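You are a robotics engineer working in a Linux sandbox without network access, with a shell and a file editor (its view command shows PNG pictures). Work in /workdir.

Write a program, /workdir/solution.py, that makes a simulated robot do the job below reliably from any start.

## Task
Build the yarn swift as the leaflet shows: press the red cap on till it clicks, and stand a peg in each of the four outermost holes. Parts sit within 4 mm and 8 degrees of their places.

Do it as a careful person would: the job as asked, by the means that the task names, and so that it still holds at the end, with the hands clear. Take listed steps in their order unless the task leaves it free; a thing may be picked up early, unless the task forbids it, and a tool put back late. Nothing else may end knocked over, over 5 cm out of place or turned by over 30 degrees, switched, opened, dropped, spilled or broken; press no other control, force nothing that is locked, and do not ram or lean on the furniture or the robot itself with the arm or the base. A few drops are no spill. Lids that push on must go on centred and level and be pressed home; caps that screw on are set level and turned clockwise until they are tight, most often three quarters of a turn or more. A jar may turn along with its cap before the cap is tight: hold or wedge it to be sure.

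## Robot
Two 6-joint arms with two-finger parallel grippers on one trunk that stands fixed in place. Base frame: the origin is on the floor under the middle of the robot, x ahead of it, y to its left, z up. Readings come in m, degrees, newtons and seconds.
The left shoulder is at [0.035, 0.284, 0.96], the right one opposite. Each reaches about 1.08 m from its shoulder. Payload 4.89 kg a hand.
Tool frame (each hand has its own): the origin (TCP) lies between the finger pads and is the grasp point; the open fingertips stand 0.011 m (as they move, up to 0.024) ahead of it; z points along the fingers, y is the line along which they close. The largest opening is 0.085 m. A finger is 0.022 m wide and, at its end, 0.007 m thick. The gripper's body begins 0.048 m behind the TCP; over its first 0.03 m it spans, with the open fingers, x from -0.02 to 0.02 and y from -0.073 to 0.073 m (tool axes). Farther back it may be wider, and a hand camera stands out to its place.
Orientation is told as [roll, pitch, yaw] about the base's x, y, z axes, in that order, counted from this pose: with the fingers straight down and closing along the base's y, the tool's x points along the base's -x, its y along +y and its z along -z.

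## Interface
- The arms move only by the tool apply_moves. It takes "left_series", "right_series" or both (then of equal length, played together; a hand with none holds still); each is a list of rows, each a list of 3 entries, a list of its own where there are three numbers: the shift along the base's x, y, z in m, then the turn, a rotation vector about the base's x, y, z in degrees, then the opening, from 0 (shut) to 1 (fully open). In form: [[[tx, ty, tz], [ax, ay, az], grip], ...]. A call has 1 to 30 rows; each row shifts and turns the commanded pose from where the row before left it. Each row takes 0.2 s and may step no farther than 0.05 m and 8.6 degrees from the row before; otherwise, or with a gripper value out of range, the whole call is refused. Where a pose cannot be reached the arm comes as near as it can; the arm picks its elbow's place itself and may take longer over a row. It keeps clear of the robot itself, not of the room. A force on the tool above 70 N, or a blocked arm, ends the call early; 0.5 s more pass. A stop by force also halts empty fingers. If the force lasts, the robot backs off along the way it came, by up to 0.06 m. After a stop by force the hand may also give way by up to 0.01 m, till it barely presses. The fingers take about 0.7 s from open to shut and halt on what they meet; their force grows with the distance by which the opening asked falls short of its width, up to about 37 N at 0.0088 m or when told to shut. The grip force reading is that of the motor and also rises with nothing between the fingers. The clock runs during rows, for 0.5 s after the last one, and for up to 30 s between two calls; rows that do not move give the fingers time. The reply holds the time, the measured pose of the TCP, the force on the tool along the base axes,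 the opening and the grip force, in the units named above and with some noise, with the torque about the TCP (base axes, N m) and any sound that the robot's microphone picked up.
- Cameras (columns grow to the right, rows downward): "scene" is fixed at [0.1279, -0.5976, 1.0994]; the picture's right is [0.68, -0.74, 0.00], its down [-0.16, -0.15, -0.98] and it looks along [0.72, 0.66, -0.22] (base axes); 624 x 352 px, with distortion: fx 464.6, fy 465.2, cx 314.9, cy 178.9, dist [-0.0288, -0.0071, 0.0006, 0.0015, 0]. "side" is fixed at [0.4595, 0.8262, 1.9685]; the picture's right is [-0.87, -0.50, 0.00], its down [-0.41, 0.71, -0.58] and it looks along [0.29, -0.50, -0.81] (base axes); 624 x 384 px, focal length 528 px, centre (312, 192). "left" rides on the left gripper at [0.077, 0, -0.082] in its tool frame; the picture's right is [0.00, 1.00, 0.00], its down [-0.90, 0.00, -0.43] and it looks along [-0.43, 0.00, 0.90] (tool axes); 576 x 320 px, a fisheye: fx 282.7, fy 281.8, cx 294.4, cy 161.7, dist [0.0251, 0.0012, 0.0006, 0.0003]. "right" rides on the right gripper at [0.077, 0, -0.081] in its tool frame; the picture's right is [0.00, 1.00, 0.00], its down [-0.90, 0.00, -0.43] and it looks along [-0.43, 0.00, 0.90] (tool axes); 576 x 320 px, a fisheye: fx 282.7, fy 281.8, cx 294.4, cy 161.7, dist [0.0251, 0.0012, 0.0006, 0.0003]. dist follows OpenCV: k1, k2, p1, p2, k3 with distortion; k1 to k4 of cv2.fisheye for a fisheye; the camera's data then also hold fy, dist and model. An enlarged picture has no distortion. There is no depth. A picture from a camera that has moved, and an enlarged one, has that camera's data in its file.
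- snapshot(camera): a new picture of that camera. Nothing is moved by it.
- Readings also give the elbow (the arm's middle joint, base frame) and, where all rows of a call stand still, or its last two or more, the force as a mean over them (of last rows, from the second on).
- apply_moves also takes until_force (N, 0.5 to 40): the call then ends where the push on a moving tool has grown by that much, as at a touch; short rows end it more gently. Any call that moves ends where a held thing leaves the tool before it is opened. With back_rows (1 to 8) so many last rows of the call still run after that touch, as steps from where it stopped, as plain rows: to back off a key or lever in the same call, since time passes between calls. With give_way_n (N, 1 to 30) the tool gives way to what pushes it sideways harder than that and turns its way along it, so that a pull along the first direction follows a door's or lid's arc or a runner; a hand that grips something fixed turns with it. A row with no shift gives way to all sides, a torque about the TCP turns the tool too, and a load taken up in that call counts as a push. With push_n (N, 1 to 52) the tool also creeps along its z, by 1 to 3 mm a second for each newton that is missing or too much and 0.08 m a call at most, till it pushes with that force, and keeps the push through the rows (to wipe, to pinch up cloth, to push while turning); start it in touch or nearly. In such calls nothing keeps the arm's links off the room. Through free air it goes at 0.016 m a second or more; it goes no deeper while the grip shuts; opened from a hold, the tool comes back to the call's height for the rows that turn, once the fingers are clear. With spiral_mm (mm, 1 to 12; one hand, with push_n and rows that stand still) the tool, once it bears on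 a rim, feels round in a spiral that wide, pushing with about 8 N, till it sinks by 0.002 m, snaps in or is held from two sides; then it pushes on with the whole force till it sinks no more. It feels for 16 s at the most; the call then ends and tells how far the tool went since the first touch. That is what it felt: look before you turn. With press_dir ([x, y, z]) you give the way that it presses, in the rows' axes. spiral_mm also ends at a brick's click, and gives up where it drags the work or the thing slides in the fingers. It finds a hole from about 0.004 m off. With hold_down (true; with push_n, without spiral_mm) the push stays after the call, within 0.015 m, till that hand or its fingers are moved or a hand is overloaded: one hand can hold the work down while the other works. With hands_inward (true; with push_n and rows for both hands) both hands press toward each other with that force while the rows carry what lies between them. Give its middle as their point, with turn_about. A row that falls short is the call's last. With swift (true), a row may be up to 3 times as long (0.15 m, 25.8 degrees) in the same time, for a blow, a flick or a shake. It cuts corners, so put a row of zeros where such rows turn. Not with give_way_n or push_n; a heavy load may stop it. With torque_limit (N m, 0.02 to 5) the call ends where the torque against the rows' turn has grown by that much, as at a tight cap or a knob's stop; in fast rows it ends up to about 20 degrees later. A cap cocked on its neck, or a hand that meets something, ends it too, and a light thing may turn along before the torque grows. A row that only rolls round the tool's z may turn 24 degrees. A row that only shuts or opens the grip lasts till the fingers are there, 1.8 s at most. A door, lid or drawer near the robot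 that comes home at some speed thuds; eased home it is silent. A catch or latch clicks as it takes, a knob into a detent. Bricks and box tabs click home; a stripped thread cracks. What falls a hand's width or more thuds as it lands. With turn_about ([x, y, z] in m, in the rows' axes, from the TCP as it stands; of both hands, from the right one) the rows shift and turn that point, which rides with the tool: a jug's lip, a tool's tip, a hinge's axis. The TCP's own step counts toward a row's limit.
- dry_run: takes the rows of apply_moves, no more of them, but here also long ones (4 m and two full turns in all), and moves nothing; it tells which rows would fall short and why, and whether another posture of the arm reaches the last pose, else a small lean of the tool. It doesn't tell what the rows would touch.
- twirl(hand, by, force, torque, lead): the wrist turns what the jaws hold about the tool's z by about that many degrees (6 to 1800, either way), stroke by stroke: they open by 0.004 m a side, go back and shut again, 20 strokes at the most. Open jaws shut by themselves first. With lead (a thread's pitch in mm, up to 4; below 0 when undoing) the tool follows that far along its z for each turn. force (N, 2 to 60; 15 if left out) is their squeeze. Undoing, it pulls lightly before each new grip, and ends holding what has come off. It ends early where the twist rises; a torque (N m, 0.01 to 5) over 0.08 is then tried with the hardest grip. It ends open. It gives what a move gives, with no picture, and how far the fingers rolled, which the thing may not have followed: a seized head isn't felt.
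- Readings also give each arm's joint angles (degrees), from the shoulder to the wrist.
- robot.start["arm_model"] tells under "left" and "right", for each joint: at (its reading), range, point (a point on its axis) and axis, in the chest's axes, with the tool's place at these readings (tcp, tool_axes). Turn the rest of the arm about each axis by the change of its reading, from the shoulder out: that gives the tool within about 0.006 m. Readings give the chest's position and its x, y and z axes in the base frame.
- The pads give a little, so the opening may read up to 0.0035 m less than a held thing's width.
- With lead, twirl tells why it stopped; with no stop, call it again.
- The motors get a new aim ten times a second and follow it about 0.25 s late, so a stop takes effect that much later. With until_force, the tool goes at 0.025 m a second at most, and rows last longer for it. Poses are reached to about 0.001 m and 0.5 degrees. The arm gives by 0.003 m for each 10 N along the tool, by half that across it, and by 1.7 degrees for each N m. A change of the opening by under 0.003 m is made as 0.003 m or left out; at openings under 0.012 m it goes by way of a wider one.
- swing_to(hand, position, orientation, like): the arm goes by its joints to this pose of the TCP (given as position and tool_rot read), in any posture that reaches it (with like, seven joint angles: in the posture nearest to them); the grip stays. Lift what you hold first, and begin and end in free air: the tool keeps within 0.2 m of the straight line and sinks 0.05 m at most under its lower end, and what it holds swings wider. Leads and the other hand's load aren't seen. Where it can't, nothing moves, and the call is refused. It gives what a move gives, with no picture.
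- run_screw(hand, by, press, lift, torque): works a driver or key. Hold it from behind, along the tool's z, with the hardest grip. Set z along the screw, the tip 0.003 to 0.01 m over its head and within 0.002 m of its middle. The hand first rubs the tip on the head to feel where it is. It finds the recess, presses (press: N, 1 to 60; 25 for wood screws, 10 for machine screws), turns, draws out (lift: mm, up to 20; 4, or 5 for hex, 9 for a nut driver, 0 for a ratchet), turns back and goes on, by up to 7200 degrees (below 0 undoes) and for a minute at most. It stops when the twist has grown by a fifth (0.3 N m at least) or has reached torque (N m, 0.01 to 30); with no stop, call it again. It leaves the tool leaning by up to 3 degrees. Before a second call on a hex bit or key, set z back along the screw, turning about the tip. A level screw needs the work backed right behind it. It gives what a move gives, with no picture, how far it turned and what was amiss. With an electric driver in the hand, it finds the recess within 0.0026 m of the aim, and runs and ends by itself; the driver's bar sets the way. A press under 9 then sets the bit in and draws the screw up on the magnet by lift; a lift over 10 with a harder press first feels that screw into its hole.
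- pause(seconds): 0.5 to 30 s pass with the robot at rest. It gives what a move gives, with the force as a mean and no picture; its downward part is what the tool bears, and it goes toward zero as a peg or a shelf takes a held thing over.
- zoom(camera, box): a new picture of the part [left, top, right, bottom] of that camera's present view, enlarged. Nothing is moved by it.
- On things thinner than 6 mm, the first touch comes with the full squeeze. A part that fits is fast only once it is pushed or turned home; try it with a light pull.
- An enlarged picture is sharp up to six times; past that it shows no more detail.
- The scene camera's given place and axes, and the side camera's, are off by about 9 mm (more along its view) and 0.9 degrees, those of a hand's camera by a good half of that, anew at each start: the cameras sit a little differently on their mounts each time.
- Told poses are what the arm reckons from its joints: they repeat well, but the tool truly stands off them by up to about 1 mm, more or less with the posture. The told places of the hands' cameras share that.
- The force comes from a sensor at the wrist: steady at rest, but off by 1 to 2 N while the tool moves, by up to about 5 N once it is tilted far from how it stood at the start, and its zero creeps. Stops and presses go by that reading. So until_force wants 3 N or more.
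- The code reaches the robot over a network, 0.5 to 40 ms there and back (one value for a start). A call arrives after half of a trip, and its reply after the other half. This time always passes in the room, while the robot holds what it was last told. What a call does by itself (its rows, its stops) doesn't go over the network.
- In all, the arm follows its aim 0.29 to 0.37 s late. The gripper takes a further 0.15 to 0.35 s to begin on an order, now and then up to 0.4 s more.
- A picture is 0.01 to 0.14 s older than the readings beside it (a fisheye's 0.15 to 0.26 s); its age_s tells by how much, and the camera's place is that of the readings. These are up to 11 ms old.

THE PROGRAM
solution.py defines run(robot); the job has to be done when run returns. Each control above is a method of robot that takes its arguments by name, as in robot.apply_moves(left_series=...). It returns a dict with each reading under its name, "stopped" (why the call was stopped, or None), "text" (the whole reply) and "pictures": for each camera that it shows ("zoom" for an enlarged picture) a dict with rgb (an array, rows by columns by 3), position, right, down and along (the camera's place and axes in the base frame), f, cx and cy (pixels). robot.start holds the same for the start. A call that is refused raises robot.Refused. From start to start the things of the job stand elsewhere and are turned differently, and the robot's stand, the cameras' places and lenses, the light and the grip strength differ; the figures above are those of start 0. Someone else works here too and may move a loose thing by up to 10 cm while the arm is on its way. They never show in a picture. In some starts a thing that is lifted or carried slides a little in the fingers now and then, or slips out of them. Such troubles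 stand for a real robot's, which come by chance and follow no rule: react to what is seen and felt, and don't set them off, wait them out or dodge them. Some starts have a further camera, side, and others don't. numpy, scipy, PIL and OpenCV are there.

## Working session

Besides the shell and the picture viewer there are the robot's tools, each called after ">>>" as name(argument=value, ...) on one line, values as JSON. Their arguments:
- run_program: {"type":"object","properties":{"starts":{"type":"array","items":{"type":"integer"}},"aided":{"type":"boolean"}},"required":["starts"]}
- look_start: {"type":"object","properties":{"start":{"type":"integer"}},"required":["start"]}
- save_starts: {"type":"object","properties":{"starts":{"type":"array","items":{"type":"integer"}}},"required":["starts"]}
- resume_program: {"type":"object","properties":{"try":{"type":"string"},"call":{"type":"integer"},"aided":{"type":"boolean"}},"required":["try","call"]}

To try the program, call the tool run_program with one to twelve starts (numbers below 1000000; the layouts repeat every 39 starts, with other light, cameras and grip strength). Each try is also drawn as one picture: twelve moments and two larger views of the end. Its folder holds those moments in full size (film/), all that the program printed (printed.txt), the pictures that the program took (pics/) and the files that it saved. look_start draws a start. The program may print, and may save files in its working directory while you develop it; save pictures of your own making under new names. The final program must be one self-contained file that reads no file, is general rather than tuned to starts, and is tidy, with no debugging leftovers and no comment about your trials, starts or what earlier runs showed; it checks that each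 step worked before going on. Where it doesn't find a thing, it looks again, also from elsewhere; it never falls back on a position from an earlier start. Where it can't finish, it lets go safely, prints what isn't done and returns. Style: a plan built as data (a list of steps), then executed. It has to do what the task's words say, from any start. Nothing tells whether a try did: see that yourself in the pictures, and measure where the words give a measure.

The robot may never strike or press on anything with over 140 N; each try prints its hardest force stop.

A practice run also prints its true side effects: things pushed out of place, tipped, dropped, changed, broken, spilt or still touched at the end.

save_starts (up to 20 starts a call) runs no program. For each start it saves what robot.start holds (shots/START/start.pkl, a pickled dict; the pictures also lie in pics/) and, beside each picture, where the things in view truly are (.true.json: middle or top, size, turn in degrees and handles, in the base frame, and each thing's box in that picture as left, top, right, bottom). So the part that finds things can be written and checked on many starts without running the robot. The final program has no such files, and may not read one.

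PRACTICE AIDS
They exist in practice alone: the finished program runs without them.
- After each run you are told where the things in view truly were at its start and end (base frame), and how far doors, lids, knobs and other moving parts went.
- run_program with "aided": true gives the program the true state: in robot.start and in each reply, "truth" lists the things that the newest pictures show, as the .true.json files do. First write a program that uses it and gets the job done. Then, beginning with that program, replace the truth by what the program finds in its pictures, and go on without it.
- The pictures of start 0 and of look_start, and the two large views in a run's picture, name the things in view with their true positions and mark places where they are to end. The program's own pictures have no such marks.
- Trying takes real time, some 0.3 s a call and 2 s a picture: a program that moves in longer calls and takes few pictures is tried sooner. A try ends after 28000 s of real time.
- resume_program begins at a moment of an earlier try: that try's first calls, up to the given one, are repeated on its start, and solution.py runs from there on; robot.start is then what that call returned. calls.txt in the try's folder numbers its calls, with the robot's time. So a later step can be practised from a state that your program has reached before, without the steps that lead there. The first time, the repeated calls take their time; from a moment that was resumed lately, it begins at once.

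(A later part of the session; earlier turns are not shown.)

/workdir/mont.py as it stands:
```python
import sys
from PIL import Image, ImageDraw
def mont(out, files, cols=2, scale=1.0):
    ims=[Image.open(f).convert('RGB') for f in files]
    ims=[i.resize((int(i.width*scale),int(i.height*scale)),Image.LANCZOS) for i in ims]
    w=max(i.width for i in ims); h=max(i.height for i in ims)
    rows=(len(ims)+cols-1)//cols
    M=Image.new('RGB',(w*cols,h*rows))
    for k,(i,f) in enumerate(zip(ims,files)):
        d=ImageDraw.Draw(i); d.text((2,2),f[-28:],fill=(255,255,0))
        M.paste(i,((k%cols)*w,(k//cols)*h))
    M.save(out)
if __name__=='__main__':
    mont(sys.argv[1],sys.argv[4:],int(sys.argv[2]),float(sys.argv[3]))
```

View /workdir/tmp/a.png

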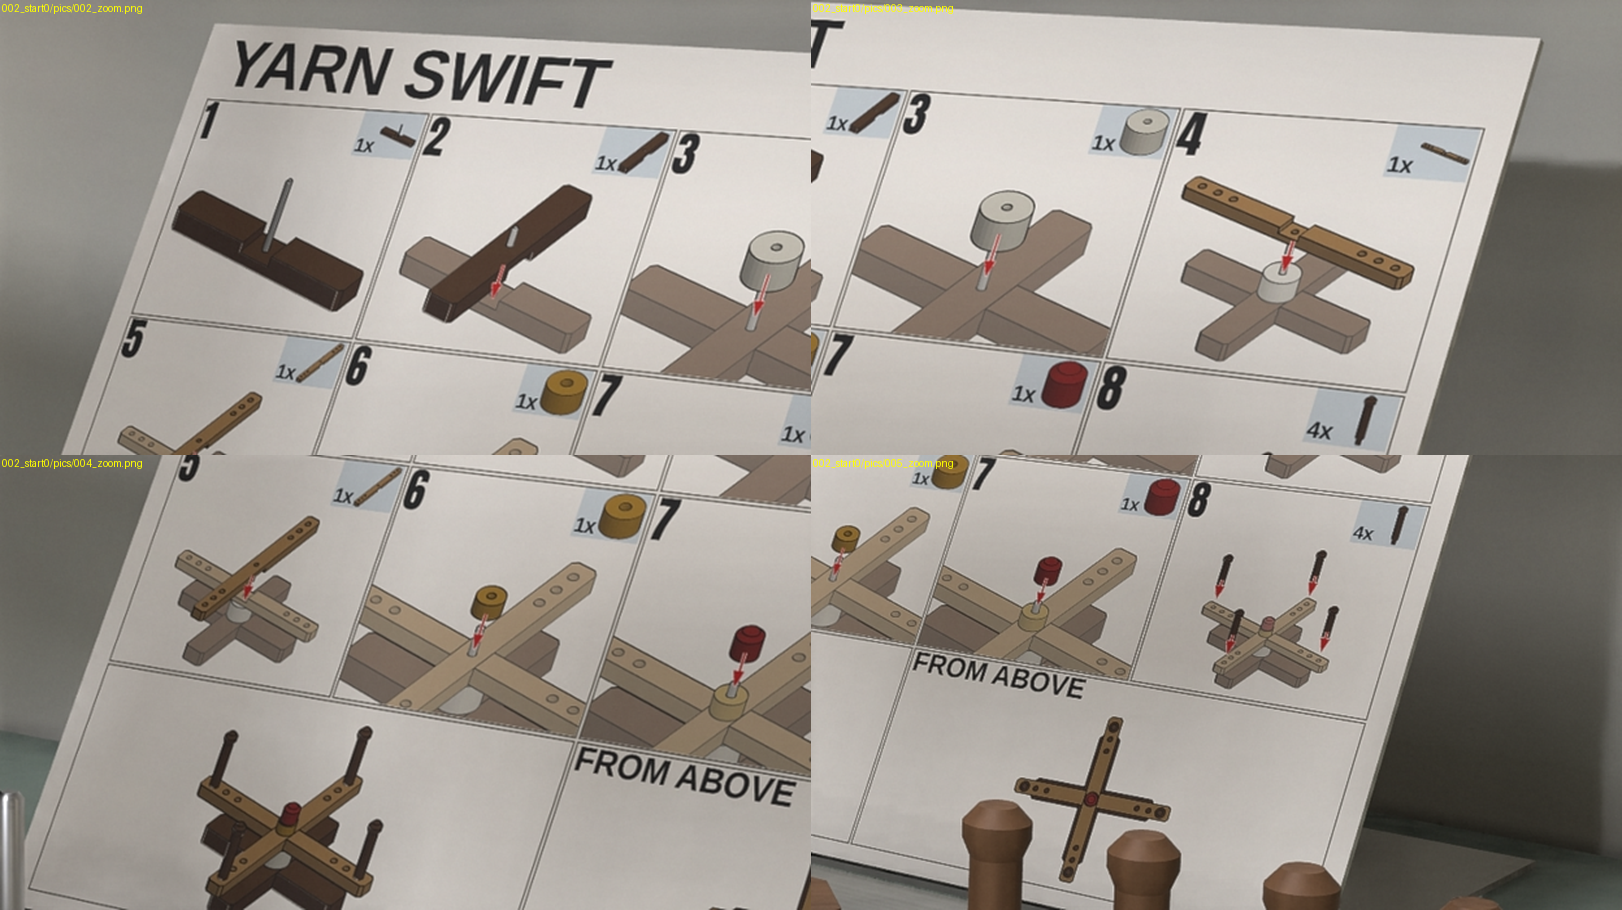

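View /workdir/tmp/b.png

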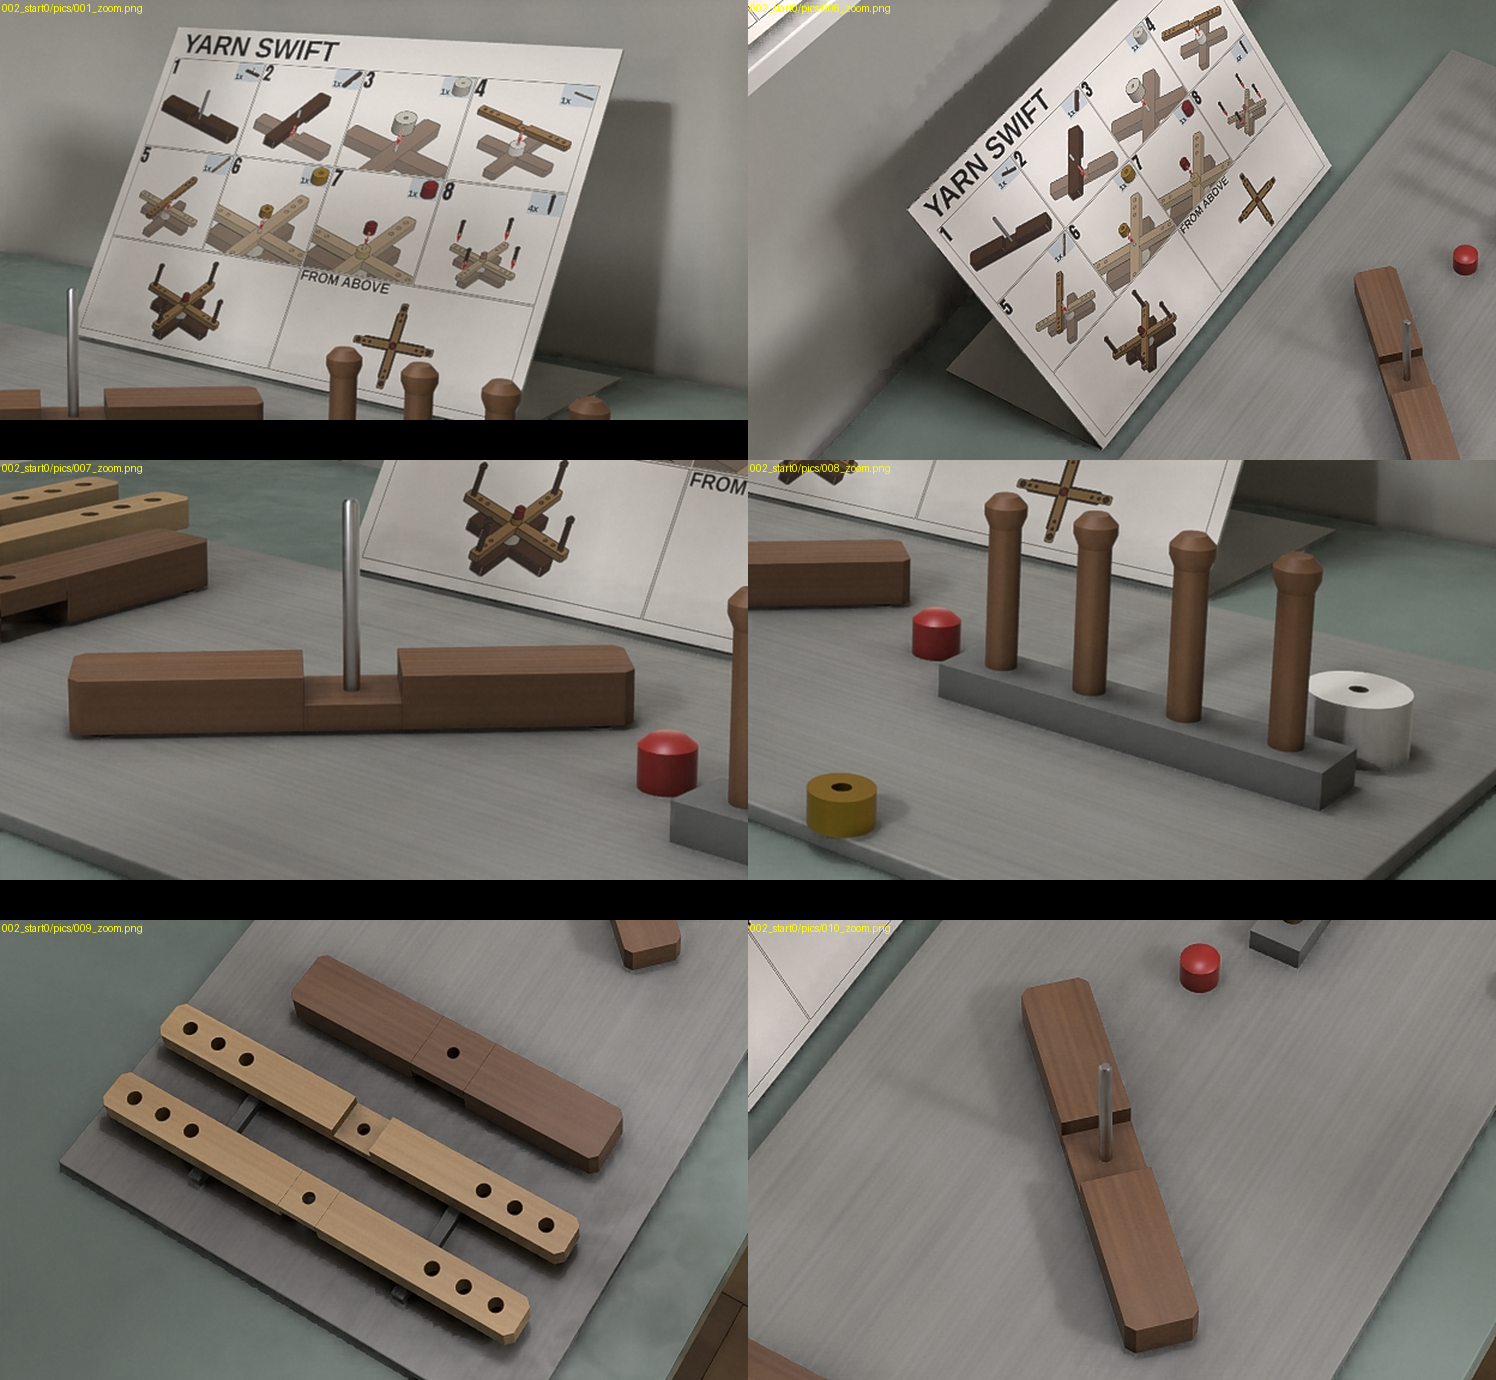

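```bash
cd /workdir; cat > ls_starts.py <<'E'
import pickle,json,glob,os,sys
import numpy as np
for s in sorted(int(x) for x in os.listdir('shots')):
    st=pickle.load(open(f'shots/{s}/start.pkl','rb'))
    things={}
    for f in glob.glob(f'shots/{s}/pics/*.true.json'):
        for t in json.load(open(f))['things']:
            things[(t['name'],tuple(t['centre']))]=t
    print(s,list(st['pictures']),'L',st['left_position'],'R',st['right_position'],'chest',st['chest position'],'scene',np.round(st['pictures']['scene']['position'],2))
    print('   ',' | '.join(f"{k[0].split()[-1]} {t['centre']} y{t['yaw']:.0f} t{t['tilt']}" for k,t in sorted(things.items())))
E
python3 ls_starts.py; python3 mont.py tmp/a.png 3 0.9 shots/{1,2,3,4,5,6,7,8,9,10,11,12}/pics/000_scene.png
```

```text
0 ['scene', 'right', 'left', 'side'] L [0.5251, 0.1972, 1.068] R [0.5892, -0.1816, 1.0909] chest [-0.0, 0.0001, 0.96] scene [ 0.13 -0.6   1.1 ]
    collar [0.711, -0.158, 0.757] y-136 t0 | foot [0.875, 0.335, 0.763] y0 t0 | cap [0.909, -0.067, 0.76] y50 t0 | arm [0.9, 0.413, 0.768] y0 t0 | arm [0.9, 0.477, 0.768] y0 t180 | hub [0.932, -0.288, 0.764] y162 t0 | peg [0.875, -0.28, 0.803] y-90 t0 | peg [0.875, -0.23, 0.803] y-90 t0 | peg [0.875, -0.18, 0.803] y-90 t0 | peg [0.875, -0.13, 0.803] y-90 t0
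1 ['scene', 'right', 'left', 'side'] L [0.6663, 0.2935, 1.0116] R [0.6468, -0.3529, 1.0017] chest [0.0001, -0.0002, 0.96] scene [-0.02  0.99  1.25]
    collar [0.765, -0.166, 0.757] y-74 t0 | foot [0.772, 0.224, 0.763] y166 t0 | cap [0.874, -0.342, 0.76] y-138 t0 | foot [0.835, 0.045, 0.802] y-45 t0 | arm [0.85, 0.363, 0.768] y0 t0 | arm [0.85, 0.427, 0.768] y0 t180 | hub [0.635, -0.164, 0.761] y-131 t15 | peg [0.825, -0.33, 0.803] y-90 t0 | peg [0.825, -0.28, 0.803] y-90 t0 | peg [0.825, -0.23, 0.803] y-90 t0 | peg [0.825, -0.18, 0.803] y-90 t0 | board [0.84, 0.045, 0.753] y-90 t0
2 ['scene', 'right', 'left', 'side'] L [0.5757, 0.2553, 1.0076] R [0.6217, -0.1791, 1.0452] chest [-0.0001, 0.0, 0.96] scene [0.29 0.81 1.14]
    collar [0.917, -0.103, 0.757] y-5 t0 | foot [0.83, 0.298, 0.763] y27 t0 | cap [0.784, -0.405, 0.753] y137 t90 | foot [0.835, 0.095, 0.802] y-45 t0 | arm [0.85, 0.413, 0.768] y0 t0 | arm [0.85, 0.477, 0.768] y0 t180 | hub [0.66, -0.005, 0.764] y170 t0 | peg [0.825, -0.28, 0.803] y-90 t0 | peg [0.825, -0.23, 0.803] y-90 t0 | peg [0.825, -0.18, 0.803] y-90 t0 | peg [0.825, -0.13, 0.803] y-90 t0 | board [0.84, 0.095, 0.753] y-90 t0
3 ['scene', 'right', 'left', 'side'] L [0.6291, 0.2519, 1.0344] R [0.5867, -0.2941, 1.0499] chest [-0.0, -0.0, 0.9601] scene [ 0.29 -0.74  1.14]
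    collar [0.938, -0.196, 0.757] y176 t0 | foot [0.905, 0.28, 0.763] y-170 t0 | cap [0.739, -0.376, 0.76] y-108 t0 | foot [0.885, 0.045, 0.802] y-45 t0 | arm [0.9, 0.363, 0.768] y0 t0 | arm [0.9, 0.427, 0.768] y0 t180 | hub [0.874, -0.392, 0.764] y-169 t0 | peg [0.875, -0.33, 0.803] y-90 t0 | peg [0.875, -0.28, 0.803] y-90 t0 | peg [0.875, -0.23, 0.803] y-90 t0 | peg [0.875, -0.18, 0.803] y-90 t0 | board [0.89, 0.045, 0.753] y-90 t0
4 ['scene', 'right', 'left', 'side'] L [0.5521, 0.3117, 1.1003] R [0.3914, -0.602, 1.0841] chest [0.0, -0.0001, 0.9601] scene [0.5  0.9  1.33]
    collar [0.717, 0.026, 0.757] y-111 t0 | foot [0.875, 0.285, 0.763] y0 t0 | cap [0.997, -0.095, 0.76] y-156 t0 | arm [0.9, 0.363, 0.768] y0 t0 | arm [0.9, 0.427, 0.768] y0 t180 | hub [0.824, -0.288, 0.764] y-7 t0 | peg [0.875, -0.33, 0.803] y-90 t0 | peg [0.875, -0.28, 0.803] y-90 t0 | peg [0.875, -0.23, 0.803] y-90 t0 | peg [0.875, -0.18, 0.803] y-90 t0
5 ['scene', 'right', 'left', 'side'] L [0.69, 0.2103, 1.0068] R [0.5162, -0.2166, 1.0913] chest [-0.0001, 0.0001, 0.9599] scene [ 0.51 -1.17  1.18]
    collar [0.906, -0.323, 0.757] y123 t0 | foot [0.778, 0.228, 0.763] y0 t0 | cap [0.773, -0.257, 0.76] y38 t0 | foot [0.835, 0.045, 0.802] y-45 t0 | arm [0.85, 0.363, 0.768] y0 t0 | arm [0.85, 0.427, 0.768] y0 t180 | hub [0.661, -0.098, 0.764] y-148 t0 | peg [0.825, -0.33, 0.803] y-90 t0 | peg [0.825, -0.28, 0.803] y-90 t0 | peg [0.825, -0.23, 0.803] y-90 t0 | peg [0.825, -0.18, 0.803] y-90 t0 | board [0.84, 0.045, 0.753] y-90 t0
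6 ['scene', 'right', 'left', 'side'] L [0.6028, 0.2049, 1.0428] R [0.6182, -0.294, 1.0729] chest [-0.0, 0.0, 0.96] scene [0.67 0.91 1.27]
    collar [0.764, -0.34, 0.757] y123 t0 | foot [0.737, 0.23, 0.762] y-17 t1 | cap [0.652, -0.299, 0.76] y93 t0 | foot [0.835, 0.045, 0.802] y-45 t0 | arm [0.85, 0.363, 0.768] y0 t0 | arm [0.85, 0.427, 0.768] y0 t180 | hub [0.898, -0.135, 0.764] y59 t0 | peg [0.825, -0.33, 0.803] y-90 t0 | peg [0.825, -0.28, 0.803] y-90 t0 | peg [0.825, -0.23, 0.803] y-90 t0 | peg [0.825, -0.18, 0.803] y-90 t0 | board [0.84, 0.045, 0.753] y-90 t0
7 ['scene', 'right', 'left', 'side'] L [0.6185, 0.2999, 1.0916] R [0.3844, -0.6286, 1.0053] chest [0.0, -0.0, 0.9601] scene [-0.1   0.95  1.45]
    collar [0.674, -0.392, 0.757] y0 t0 | foot [0.718, 0.276, 0.762] y-169 t1 | cap [0.908, -0.136, 0.76] y-143 t0 | arm [0.85, 0.363, 0.768] y0 t0 | arm [0.85, 0.427, 0.768] y0 t180 | hub [0.656, -0.227, 0.764] y-47 t0 | peg [0.825, -0.33, 0.803] y-90 t0 | peg [0.825, -0.28, 0.803] y-90 t0 | peg [0.825, -0.23, 0.803] y-90 t0 | peg [0.825, -0.18, 0.803] y-90 t0
8 ['scene', 'right', 'left', 'side'] L [0.632, 0.2687, 1.0714] R [0.5669, -0.3665, 1.0473] chest [-0.0001, -0.0002, 0.9598] scene [0.14 0.67 1.21]
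    collar [0.663, -0.279, 0.757] y90 t0 | foot [0.756, 0.207, 0.762] y-176 t1 | cap [0.779, -0.186, 0.76] y78 t0 | arm [0.85, 0.313, 0.768] y0 t0 | arm [0.85, 0.377, 0.768] y0 t180 | hub [0.891, -0.182, 0.764] y38 t0 | peg [0.825, -0.38, 0.803] y-90 t0 | peg [0.825, -0.33, 0.803] y-90 t0 | peg [0.825, -0.28, 0.803] y-90 t0 | peg [0.825, -0.23, 0.803] y-90 t0
9 ['scene', 'right', 'left', 'side'] L [0.516, 0.2185, 1.0833] R [0.3819, -0.62, 1.0573] chest [0.0001, 0.0001, 0.96] scene [0.05 0.69 1.26]
    collar [0.639, -0.185, 0.753] y48 t23 | foot [0.796, 0.211, 0.763] y-169 t0 | cap [0.899, -0.188, 0.76] y-22 t0 | arm [0.85, 0.363, 0.768] y0 t0 | arm [0.85, 0.427, 0.768] y0 t180 | hub [0.685, -0.309, 0.764] y-112 t0 | peg [0.825, -0.33, 0.803] y-90 t0 | peg [0.825, -0.28, 0.803] y-90 t0 | peg [0.825, -0.23, 0.803] y-90 t0 | peg [0.825, -0.18, 0.803] y-90 t0
10 ['scene', 'right', 'left', 'side'] L [0.594, 0.2791, 1.0668] R [0.5759, -0.1916, 1.076] chest [0.0001, -0.0001, 0.9598] scene [ 0.38 -0.78  1.19]
    collar [0.686, -0.082, 0.757] y-178 t0 | foot [0.871, 0.233, 0.763] y162 t0 | cap [0.929, -0.264, 0.76] y-123 t0 | arm [0.85, 0.363, 0.768] y0 t0 | arm [0.85, 0.427, 0.768] y0 t180 | hub [0.766, -0.136, 0.764] y61 t0 | peg [0.825, -0.33, 0.803] y-90 t0 | peg [0.825, -0.28, 0.803] y-90 t0 | peg [0.825, -0.23, 0.803] y-90 t0 | peg [0.825, -0.18, 0.803] y-90 t0
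11 ['scene', 'right', 'left', 'side'] L [0.6267, 0.2052, 1.0358] R [0.5967, -0.2701, 1.0319] chest [-0.0, 0.0, 0.9601] scene [0.57 0.84 1.31]
    collar [0.923, -0.263, 0.757] y-128 t0 | foot [0.906, 0.249, 0.763] y-1 t0 | cap [0.909, -0.204, 0.76] y125 t0 | foot [0.835, 0.045, 0.802] y-45 t0 | arm [0.85, 0.363, 0.768] y0 t0 | arm [0.85, 0.427, 0.768] y0 t180 | hub [0.884, -0.355, 0.764] y-65 t0 | peg [0.825, -0.33, 0.803] y-90 t0 | peg [0.825, -0.28, 0.803] y-90 t0 | peg [0.825, -0.23, 0.803] y-90 t0 | peg [0.825, -0.18, 0.803] y-90 t0 | board [0.84, 0.045, 0.753] y-90 t0
12 ['scene', 'right', 'left', 'side'] L [0.6226, 0.1611, 1.0535] R [0.5236, -0.3541, 1.0986] chest [-0.0002, -0.0, 0.9601] scene [ 0.52 -0.92  1.12]
    collar [0.912, -0.318, 0.757] y-81 t0 | foot [0.825, 0.185, 0.763] y0 t0 | cap [0.75, -0.206, 0.76] y34 t0 | foot [0.835, -0.055, 0.802] y-45 t0 | arm [0.85, 0.263, 0.768] y0 t0 | arm [0.85, 0.327, 0.768] y0 t180 | hub [0.887, -0.425, 0.764] y-51 t0 | peg [0.825, -0.43, 0.803] y-90 t0 | peg [0.825, -0.38, 0.803] y-90 t0 | peg [0.825, -0.33, 0.803] y-90 t0 | peg [0.825, -0.28, 0.803] y-90 t0 | board [0.84, -0.055, 0.753] y-90 t0
13 ['scene', 'right', 'left', 'side'] L [0.5646, 0.2096, 1.0895] R [0.5975, -0.3501, 1.0407] chest [0.0, -0.0002, 0.9599] scene [0.5  0.85 1.08]
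    collar [0.867, -0.432, 0.757] y-159 t0 | foot [0.802, 0.161, 0.762] y-9 t1 | cap [0.811, -0.16, 0.76] y-80 t0 | arm [0.9, 0.313, 0.768] y0 t0 | arm [0.9, 0.377, 0.768] y0 t180 | hub [0.965, -0.346, 0.764] y-4 t0 | peg [0.875, -0.38, 0.803] y-90 t0 | peg [0.875, -0.33, 0.803] y-90 t0 | peg [0.875, -0.28, 0.803] y-90 t0 | peg [0.875, -0.23, 0.803] y-90 t0
14 ['scene', 'right', 'left', 'side'] L [0.6047, 0.2031, 1.0896] R [0.5889, -0.2882, 1.0214] chest [-0.0, -0.0001, 0.96] scene [ 0.64 -0.9   1.09]
    collar [0.874, -0.286, 0.757] y165 t0 | foot [0.876, 0.276, 0.763] y12 t0 | cap [0.708, -0.096, 0.76] y-107 t0 | foot [0.835, 0.045, 0.802] y-45 t0 | arm [0.85, 0.363, 0.768] y0 t0 | arm [0.85, 0.427, 0.768] y0 t180 | hub [0.832, -0.389, 0.764] y129 t0 | peg [0.825, -0.33, 0.803] y-90 t0 | peg [0.825, -0.28, 0.803] y-90 t0 | peg [0.825, -0.23, 0.803] y-90 t0 | peg [0.825, -0.18, 0.803] y-90 t0 | board [0.84, 0.045, 0.753] y-90 t0
15 ['scene', 'right', 'left', 'side'] L [0.4988, 0.2567, 1.0907] R [0.6295, -0.289, 1.0545] chest [0.0002, -0.0001, 0.9599] scene [ 0.24 -0.7   1.1 ]
    collar [0.714, -0.119, 0.757] y-42 t0 | foot [0.762, 0.24, 0.763] y169 t0 | cap [0.797, -0.107, 0.76] y89 t0 | arm [0.85, 0.363, 0.768] y0 t0 | arm [0.85, 0.427, 0.768] y0 t180 | hub [0.638, -0.253, 0.761] y142 t17 | peg [0.825, -0.33, 0.803] y-90 t0 | peg [0.825, -0.28, 0.803] y-90 t0 | peg [0.825, -0.23, 0.803] y-90 t0 | peg [0.825, -0.18, 0.803] y-90 t0
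16 ['scene', 'right', 'left', 'side'] L [0.6129, 0.2632, 1.016] R [0.6254, -0.265, 1.0796] chest [0.0001, 0.0001, 0.9602] scene [0.27 0.85 1.19]
    collar [0.724, -0.026, 0.757] y-51 t0 | foot [0.929, 0.245, 0.763] y178 t0 | cap [0.937, -0.086, 0.76] y-31 t0 | foot [0.885, 0.095, 0.802] y-45 t0 | arm [0.9, 0.413, 0.768] y0 t0 | arm [0.9, 0.477, 0.768] y0 t180 | hub [0.747, -0.101, 0.764] y-49 t0 | peg [0.875, -0.28, 0.803] y-90 t0 | peg [0.875, -0.23, 0.803] y-90 t0 | peg [0.875, -0.18, 0.803] y-90 t0 | peg [0.875, -0.13, 0.803] y-90 t0 | board [0.89, 0.095, 0.753] y-90 t0
17 ['scene', 'right', 'left', 'side'] L [0.5366, 0.1622, 1.0548] R [0.6615, -0.3905, 1.097] chest [0.0002, -0.0001, 0.96] scene [0.45 0.92 1.17]
    collar [0.927, -0.232, 0.757] y33 t0 | foot [0.66, -0.003, 0.763] y-100 t0 | cap [0.778, -0.347, 0.76] y69 t0 | foot [0.835, 0.045, 0.802] y-45 t0 | arm [0.85, 0.363, 0.768] y0 t0 | arm [0.85, 0.427, 0.768] y0 t180 | hub [0.662, -0.295, 0.764] y-112 t0 | peg [0.825, -0.33, 0.803] y-90 t0 | peg [0.825, -0.28, 0.803] y-90 t0 | peg [0.825, -0.23, 0.803] y-90 t0 | peg [0.825, -0.18, 0.803] y-90 t0
18 ['scene', 'right', 'left', 'side'] L [0.635, 0.2531, 1.0307] R [0.3986, -0.6012, 1.0792] chest [0.0001, 0.0001, 0.9597] scene [-0.2   1.    1.21]
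    collar [0.945, -0.163, 0.757] y-88 t0 | foot [0.841, 0.28, 0.763] y-164 t0 | cap [0.762, -0.23, 0.76] y-34 t0 | foot [0.885, 0.095, 0.802] y-45 t0 | arm [0.9, 0.413, 0.768] y0 t0 | arm [0.9, 0.477, 0.768] y0 t180 | hub [0.778, -0.059, 0.764] y-55 t0 | peg [0.875, -0.28, 0.803] y-90 t0 | peg [0.875, -0.23, 0.803] y-90 t0 | peg [0.875, -0.18, 0.803] y-90 t0 | peg [0.875, -0.13, 0.803] y-90 t0 | board [0.89, 0.095, 0.753] y-90 t0
19 ['scene', 'right', 'left', 'side'] L [0.5255, 0.1955, 1.0904] R [0.5999, -0.3247, 1.0595] chest [0.0001, 0.0001, 0.9599] scene [0.12 1.08 1.15]
    collar [0.726, -0.168, 0.757] y119 t0 | foot [0.875, 0.235, 0.763] y0 t0 | cap [0.674, -0.374, 0.753] y98 t90 | arm [0.9, 0.313, 0.768] y0 t0 | arm [0.9, 0.377, 0.768] y0 t180 | hub [0.941, -0.253, 0.764] y41 t0 | peg [0.875, -0.38, 0.803] y-90 t0 | peg [0.875, -0.33, 0.803] y-90 t0 | peg [0.875, -0.28, 0.803] y-90 t0 | peg [0.875, -0.23, 0.803] y-90 t0
```

View /workdir/tmp/a.png

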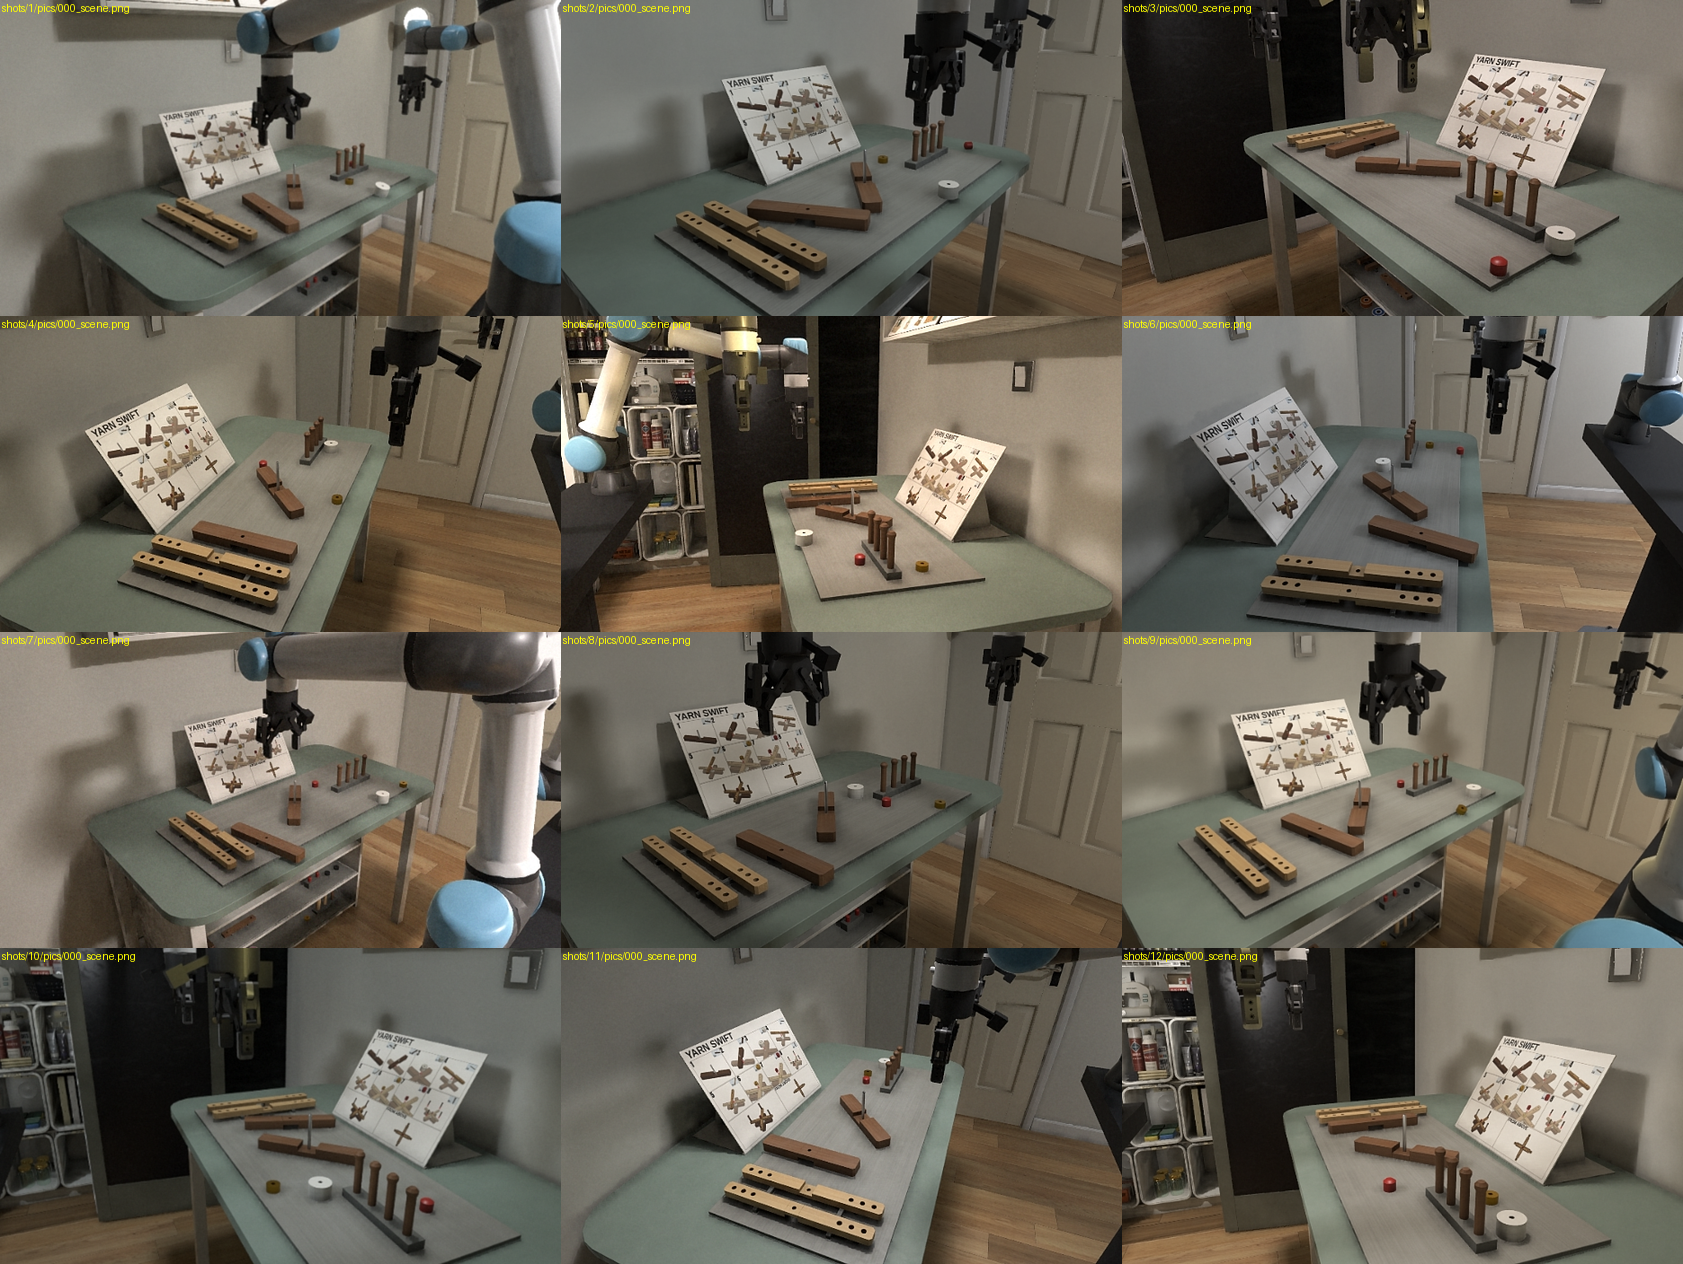

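```bash
cd /workdir; python3 - <<'E'
import json,glob
seen=set()
for f in sorted(glob.glob('shots/[12]/pics/*.true.json')):
    for t in json.load(open(f))['things']:
        k=(f[:8],t['name'],tuple(t['centre']))
        if k not in seen:
            seen.add(k); print(f[:8],t)
E
python3 mont.py tmp/a.png 3 0.95 shots/{1,2,9,15,17,19}/pics/000_side.png shots/{2,9,19}/pics/000_right.png;  cat runs/002_start0/calls.txt; for s in 1 2 3; do cat shots/$s/pics/000_left.json; echo; cat shots/$s/pics/000_right.json; echo; done
```

```text
shots/1/ {'name': 'cross foot', 'centre': [0.772, 0.224, 0.763], 'size': [0.26, 0.044, 0.028], 'yaw': 166.0, 'tilt': 0, 'foot_top_z': [0.749, 0.777], 'box': [220, 76, 285, 255]}
shots/1/ {'name': 'swift hub', 'centre': [0.635, -0.164, 0.761], 'size': [0.048, 0.048, 0.03], 'yaw': -131.0, 'tilt': 15, 'foot_top_z': [0.737, 0.784], 'box': [5, 78, 38, 116]}
shots/1/ {'name': 'brass collar', 'centre': [0.765, -0.166, 0.757], 'size': [0.03, 0.03, 0.016], 'yaw': -74.0, 'tilt': 0, 'foot_top_z': [0.749, 0.765], 'box': [33, 158, 50, 178]}
shots/1/ {'name': 'swift arm', 'centre': [0.85, 0.363, 0.768], 'size': [0.34, 0.03, 0.018], 'yaw': 0.0, 'tilt': 0, 'foot_top_z': [0.759, 0.777], 'box': [328, 108, 371, 301]}
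shots/1/ {'name': 'swift arm', 'centre': [0.85, 0.427, 0.768], 'size': [0.34, 0.03, 0.018], 'yaw': 0.0, 'tilt': 180, 'foot_top_z': [0.759, 0.777], 'box': [362, 109, 421, 299]}
shots/1/ {'name': 'yarn peg', 'centre': [0.825, -0.18, 0.803], 'size': [0.021, 0.021, 0.104], 'yaw': -90.0, 'tilt': 0, 'foot_top_z': [0.751, 0.855], 'box': [10, 192, 51, 235]}
shots/1/ {'name': 'yarn peg', 'centre': [0.825, -0.23, 0.803], 'size': [0.021, 0.021, 0.104], 'yaw': -90.0, 'tilt': 0, 'foot_top_z': [0.751, 0.855], 'box': [-4, 190, 36, 232]}
shots/1/ {'name': 'yarn peg', 'centre': [0.825, -0.28, 0.803], 'size': [0.021, 0.021, 0.104], 'yaw': -90.0, 'tilt': 0, 'foot_top_z': [0.751, 0.855], 'box': [-16, 188, 22, 230]}
shots/1/ {'name': 'yarn peg', 'centre': [0.825, -0.33, 0.803], 'size': [0.021, 0.021, 0.104], 'yaw': -90.0, 'tilt': 0, 'foot_top_z': [0.751, 0.855], 'box': [-27, 187, 10, 227]}
shots/1/ {'name': 'spindle cap', 'centre': [0.874, -0.342, 0.76], 'size': [0.026, 0.026, 0.023], 'yaw': -138.0, 'tilt': 0, 'foot_top_z': [0.749, 0.772], 'box': [7, 202, 20, 219]}
shots/1/ {'name': 'spindle foot', 'centre': [0.835, 0.045, 0.802], 'size': [0.26, 0.044, 0.106], 'yaw': -45.0, 'tilt': 0, 'foot_top_z': [0.749, 0.855], 'box': [98, 146, 200, 267]}
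shots/1/ {'name': 'yarn swift project board', 'centre': [0.84, 0.045, 0.753], 'size': [0.88, 0.38, 0.027], 'yaw': -90.0, 'tilt': 0, 'foot_top_z': [0.74, 0.767], 'box': [-28, 88, 444, 282]}
shots/2/ {'name': 'cross foot', 'centre': [0.83, 0.298, 0.763], 'size': [0.26, 0.044, 0.028], 'yaw': 27.0, 'tilt': 0, 'foot_top_z': [0.749, 0.777], 'box': [267, 191, 361, 309]}
shots/2/ {'name': 'swift hub', 'centre': [0.66, -0.005, 0.764], 'size': [0.048, 0.048, 0.03], 'yaw': 170.0, 'tilt': 0, 'foot_top_z': [0.749, 0.779], 'box': [97, 146, 134, 185]}
shots/2/ {'name': 'brass collar', 'centre': [0.917, -0.103, 0.757], 'size': [0.03, 0.03, 0.016], 'yaw': -5.0, 'tilt': 0, 'foot_top_z': [0.749, 0.765], 'box': [108, 267, 126, 284]}
shots/2/ {'name': 'swift arm', 'centre': [0.85, 0.413, 0.768], 'size': [0.34, 0.03, 0.018], 'yaw': 0.0, 'tilt': 0, 'foot_top_z': [0.759, 0.777], 'box': [360, 177, 417, 324]}
shots/2/ {'name': 'swift arm', 'centre': [0.85, 0.477, 0.768], 'size': [0.34, 0.03, 0.018], 'yaw': 0.0, 'tilt': 180, 'foot_top_z': [0.759, 0.777], 'box': [388, 176, 455, 322]}
shots/2/ {'name': 'yarn peg', 'centre': [0.825, -0.13, 0.803], 'size': [0.021, 0.021, 0.104], 'yaw': -90.0, 'tilt': 0, 'foot_top_z': [0.751, 0.855], 'box': [55, 235, 98, 287]}
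shots/2/ {'name': 'yarn peg', 'centre': [0.825, -0.18, 0.803], 'size': [0.021, 0.021, 0.104], 'yaw': -90.0, 'tilt': 0, 'foot_top_z': [0.751, 0.855], 'box': [37, 232, 79, 283]}
shots/2/ {'name': 'yarn peg', 'centre': [0.825, -0.23, 0.803], 'size': [0.021, 0.021, 0.104], 'yaw': -90.0, 'tilt': 0, 'foot_top_z': [0.751, 0.855], 'box': [21, 229, 63, 279]}
shots/2/ {'name': 'yarn peg', 'centre': [0.825, -0.28, 0.803], 'size': [0.021, 0.021, 0.104], 'yaw': -90.0, 'tilt': 0, 'foot_top_z': [0.751, 0.855], 'box': [7, 226, 47, 274]}
shots/2/ {'name': 'spindle cap', 'centre': [0.784, -0.405, 0.753], 'size': [0.026, 0.026, 0.023], 'yaw': 137.0, 'tilt': 90, 'foot_top_z': [0.737, 0.768], 'box': [-3, 202, 11, 218]}
shots/2/ {'name': 'spindle foot', 'centre': [0.835, 0.095, 0.802], 'size': [0.26, 0.044, 0.106], 'yaw': -45.0, 'tilt': 0, 'foot_top_z': [0.749, 0.855], 'box': [176, 203, 258, 307]}
shots/2/ {'name': 'yarn swift project board', 'centre': [0.84, 0.095, 0.753], 'size': [0.88, 0.38, 0.027], 'yaw': -90.0, 'tilt': 0, 'foot_top_z': [0.74, 0.767], 'box': [-3, 153, 473, 304]}
1 0.0 s zoom
2 0.1 s zoom
3 0.1 s zoom
4 0.1 s zoom
5 0.1 s zoom
6 0.1 s zoom
7 0.1 s zoom
8 0.1 s zoom
9 0.1 s zoom
10 0.1 s zoom
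{"position": [0.5892, 0.293, 1.0936], "right": [0.0008, 1.0, -0.0004], "down": [0.9024, -0.0005, 0.431], "along": [0.431, -0.0007, -0.9024], "f": 282.7, "cx": 294.4, "cy": 161.7, "fy": 281.8, "dist": [0.0251, 0.0012, 0.0006, 0.0003], "model": "fisheye", "age_s": 0.237}
{"position": [0.5696, -0.3524, 1.0832], "right": [0.0004, 1.0, -0.0003], "down": [0.9024, -0.0002, 0.4308], "along": [0.4308, -0.0004, -0.9024], "f": 282.7, "cx": 294.4, "cy": 161.7, "fy": 281.8, "dist": [0.0251, 0.0012, 0.0006, 0.0003], "model": "fisheye", "age_s": 0.178}
{"position": [0.4992, 0.2548, 1.0899], "right": [-0.0006, 1.0, -0.0004], "down": [0.9018, 0.0007, 0.4321], "along": [0.4321, -0.0001, -0.9018], "f": 282.7, "cx": 294.4, "cy": 161.7, "fy": 281.8, "dist": [0.0251, 0.0012, 0.0006, 0.0003], "model": "fisheye", "age_s": 0.254}
{"position": [0.5442, -0.1794, 1.1264], "right": [0.0001, 1.0, 0.0004], "down": [0.9025, -0.0003, 0.4307], "along": [0.4307, 0.0003, -0.9025], "f": 282.7, "cx": 294.4, "cy": 161.7, "fy": 281.8, "dist": [0.0251, 0.0012, 0.0006, 0.0003], "model": "fisheye", "age_s": 0.218}
{"position": [0.5523, 0.2513, 1.1166], "right": [-0.0021, 1.0, -0.0001], "down": [0.9025, 0.002, 0.4307], "along": [0.4307, 0.0008, -0.9025], "f": 282.7, "cx": 294.4, "cy": 161.7, "fy": 281.8, "dist": [0.0251, 0.0012, 0.0006, 0.0003], "model": "fisheye", "age_s": 0.189}
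{"position": [0.5094, -0.294, 1.1314], "right": [-0.0015, 1.0, -0.0002], "down": [0.9028, 0.0014, 0.4299], "along": [0.4299, 0.0005, -0.9028], "f": 282.7, "cx": 294.4, "cy": 161.7, "fy": 281.8, "dist": [0.0251, 0.0012, 0.0006, 0.0003], "model": "fisheye", "age_s": 0.21}
```

View /workdir/tmp/a.png

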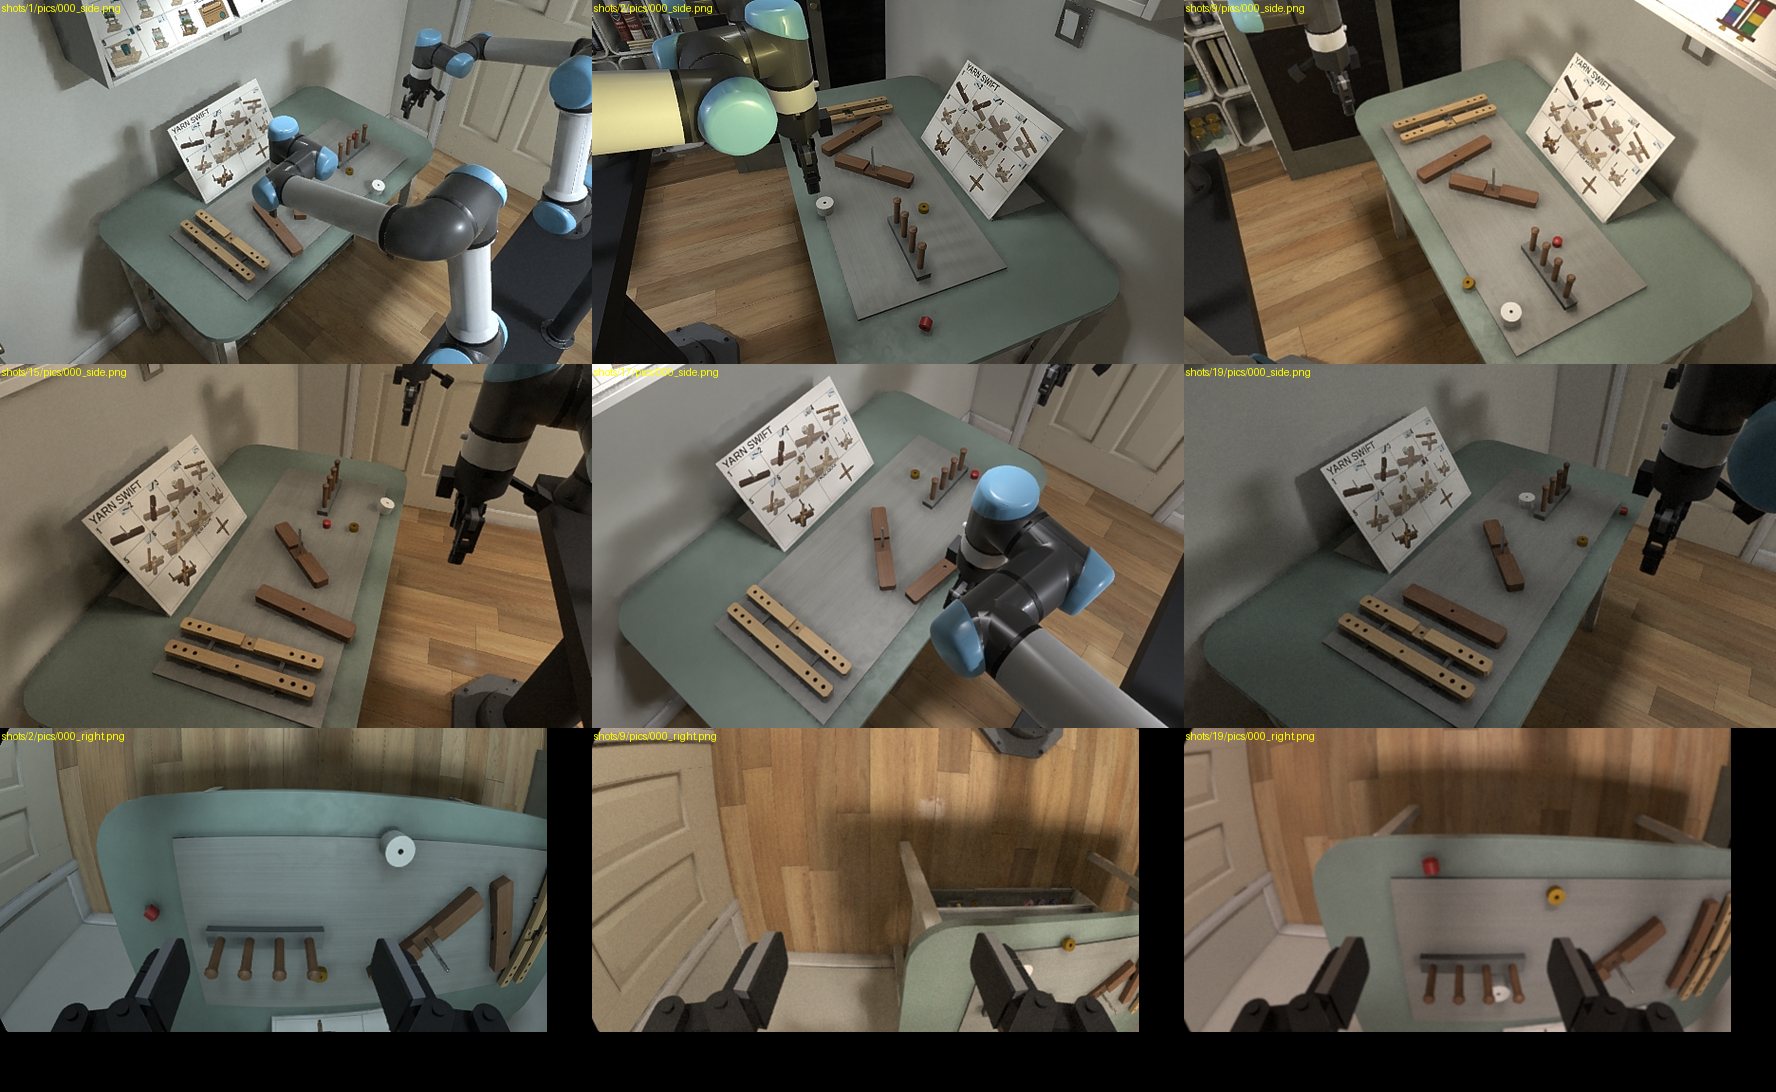

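>>> look_start(start=2)

```text
time: 0.0
left_position: [0.5757, 0.2553, 1.0076]
left_tool_rot: [0.0, -0.1, 0.0]
left_contact_force: [0.0, 0.0, 0.0]
left_wrist_torque: [0.0, 0.0, 0.0]
left_grip_width: 0.0852
left_grip_force: 0.0
left_joint angles: [3.4, 7.4, 0.0, 102.2, 109.7, 90.0, 3.4]
left_elbow: [0.1151, 0.4101, 1.381]
right_position: [0.6217, -0.1791, 1.0452]
right_tool_rot: [0.0, 0.0, 0.0]
right_contact_force: [0.0, 0.0, 0.0]
right_wrist_torque: [0.0, 0.0, 0.0]
right_grip_width: 0.0852
right_grip_force: 0.0
right_joint angles: [10.5, 15.5, 0.0, 86.7, 102.1, 90.0, 10.5]
right_elbow: [0.1699, -0.3919, 1.3699]
chest position: [-0.0001, 0.0, 0.96]
chest axes: [[1.0, 0.0, 0.0], [0.0, 1.0, 0.0], [0.0, 0.0, 1.0]]
pictures: runs/003_start2/pics/000_scene.png, runs/003_start2/pics/000_right.png, runs/003_start2/pics/000_left.png, runs/003_start2/pics/000_side.png
```

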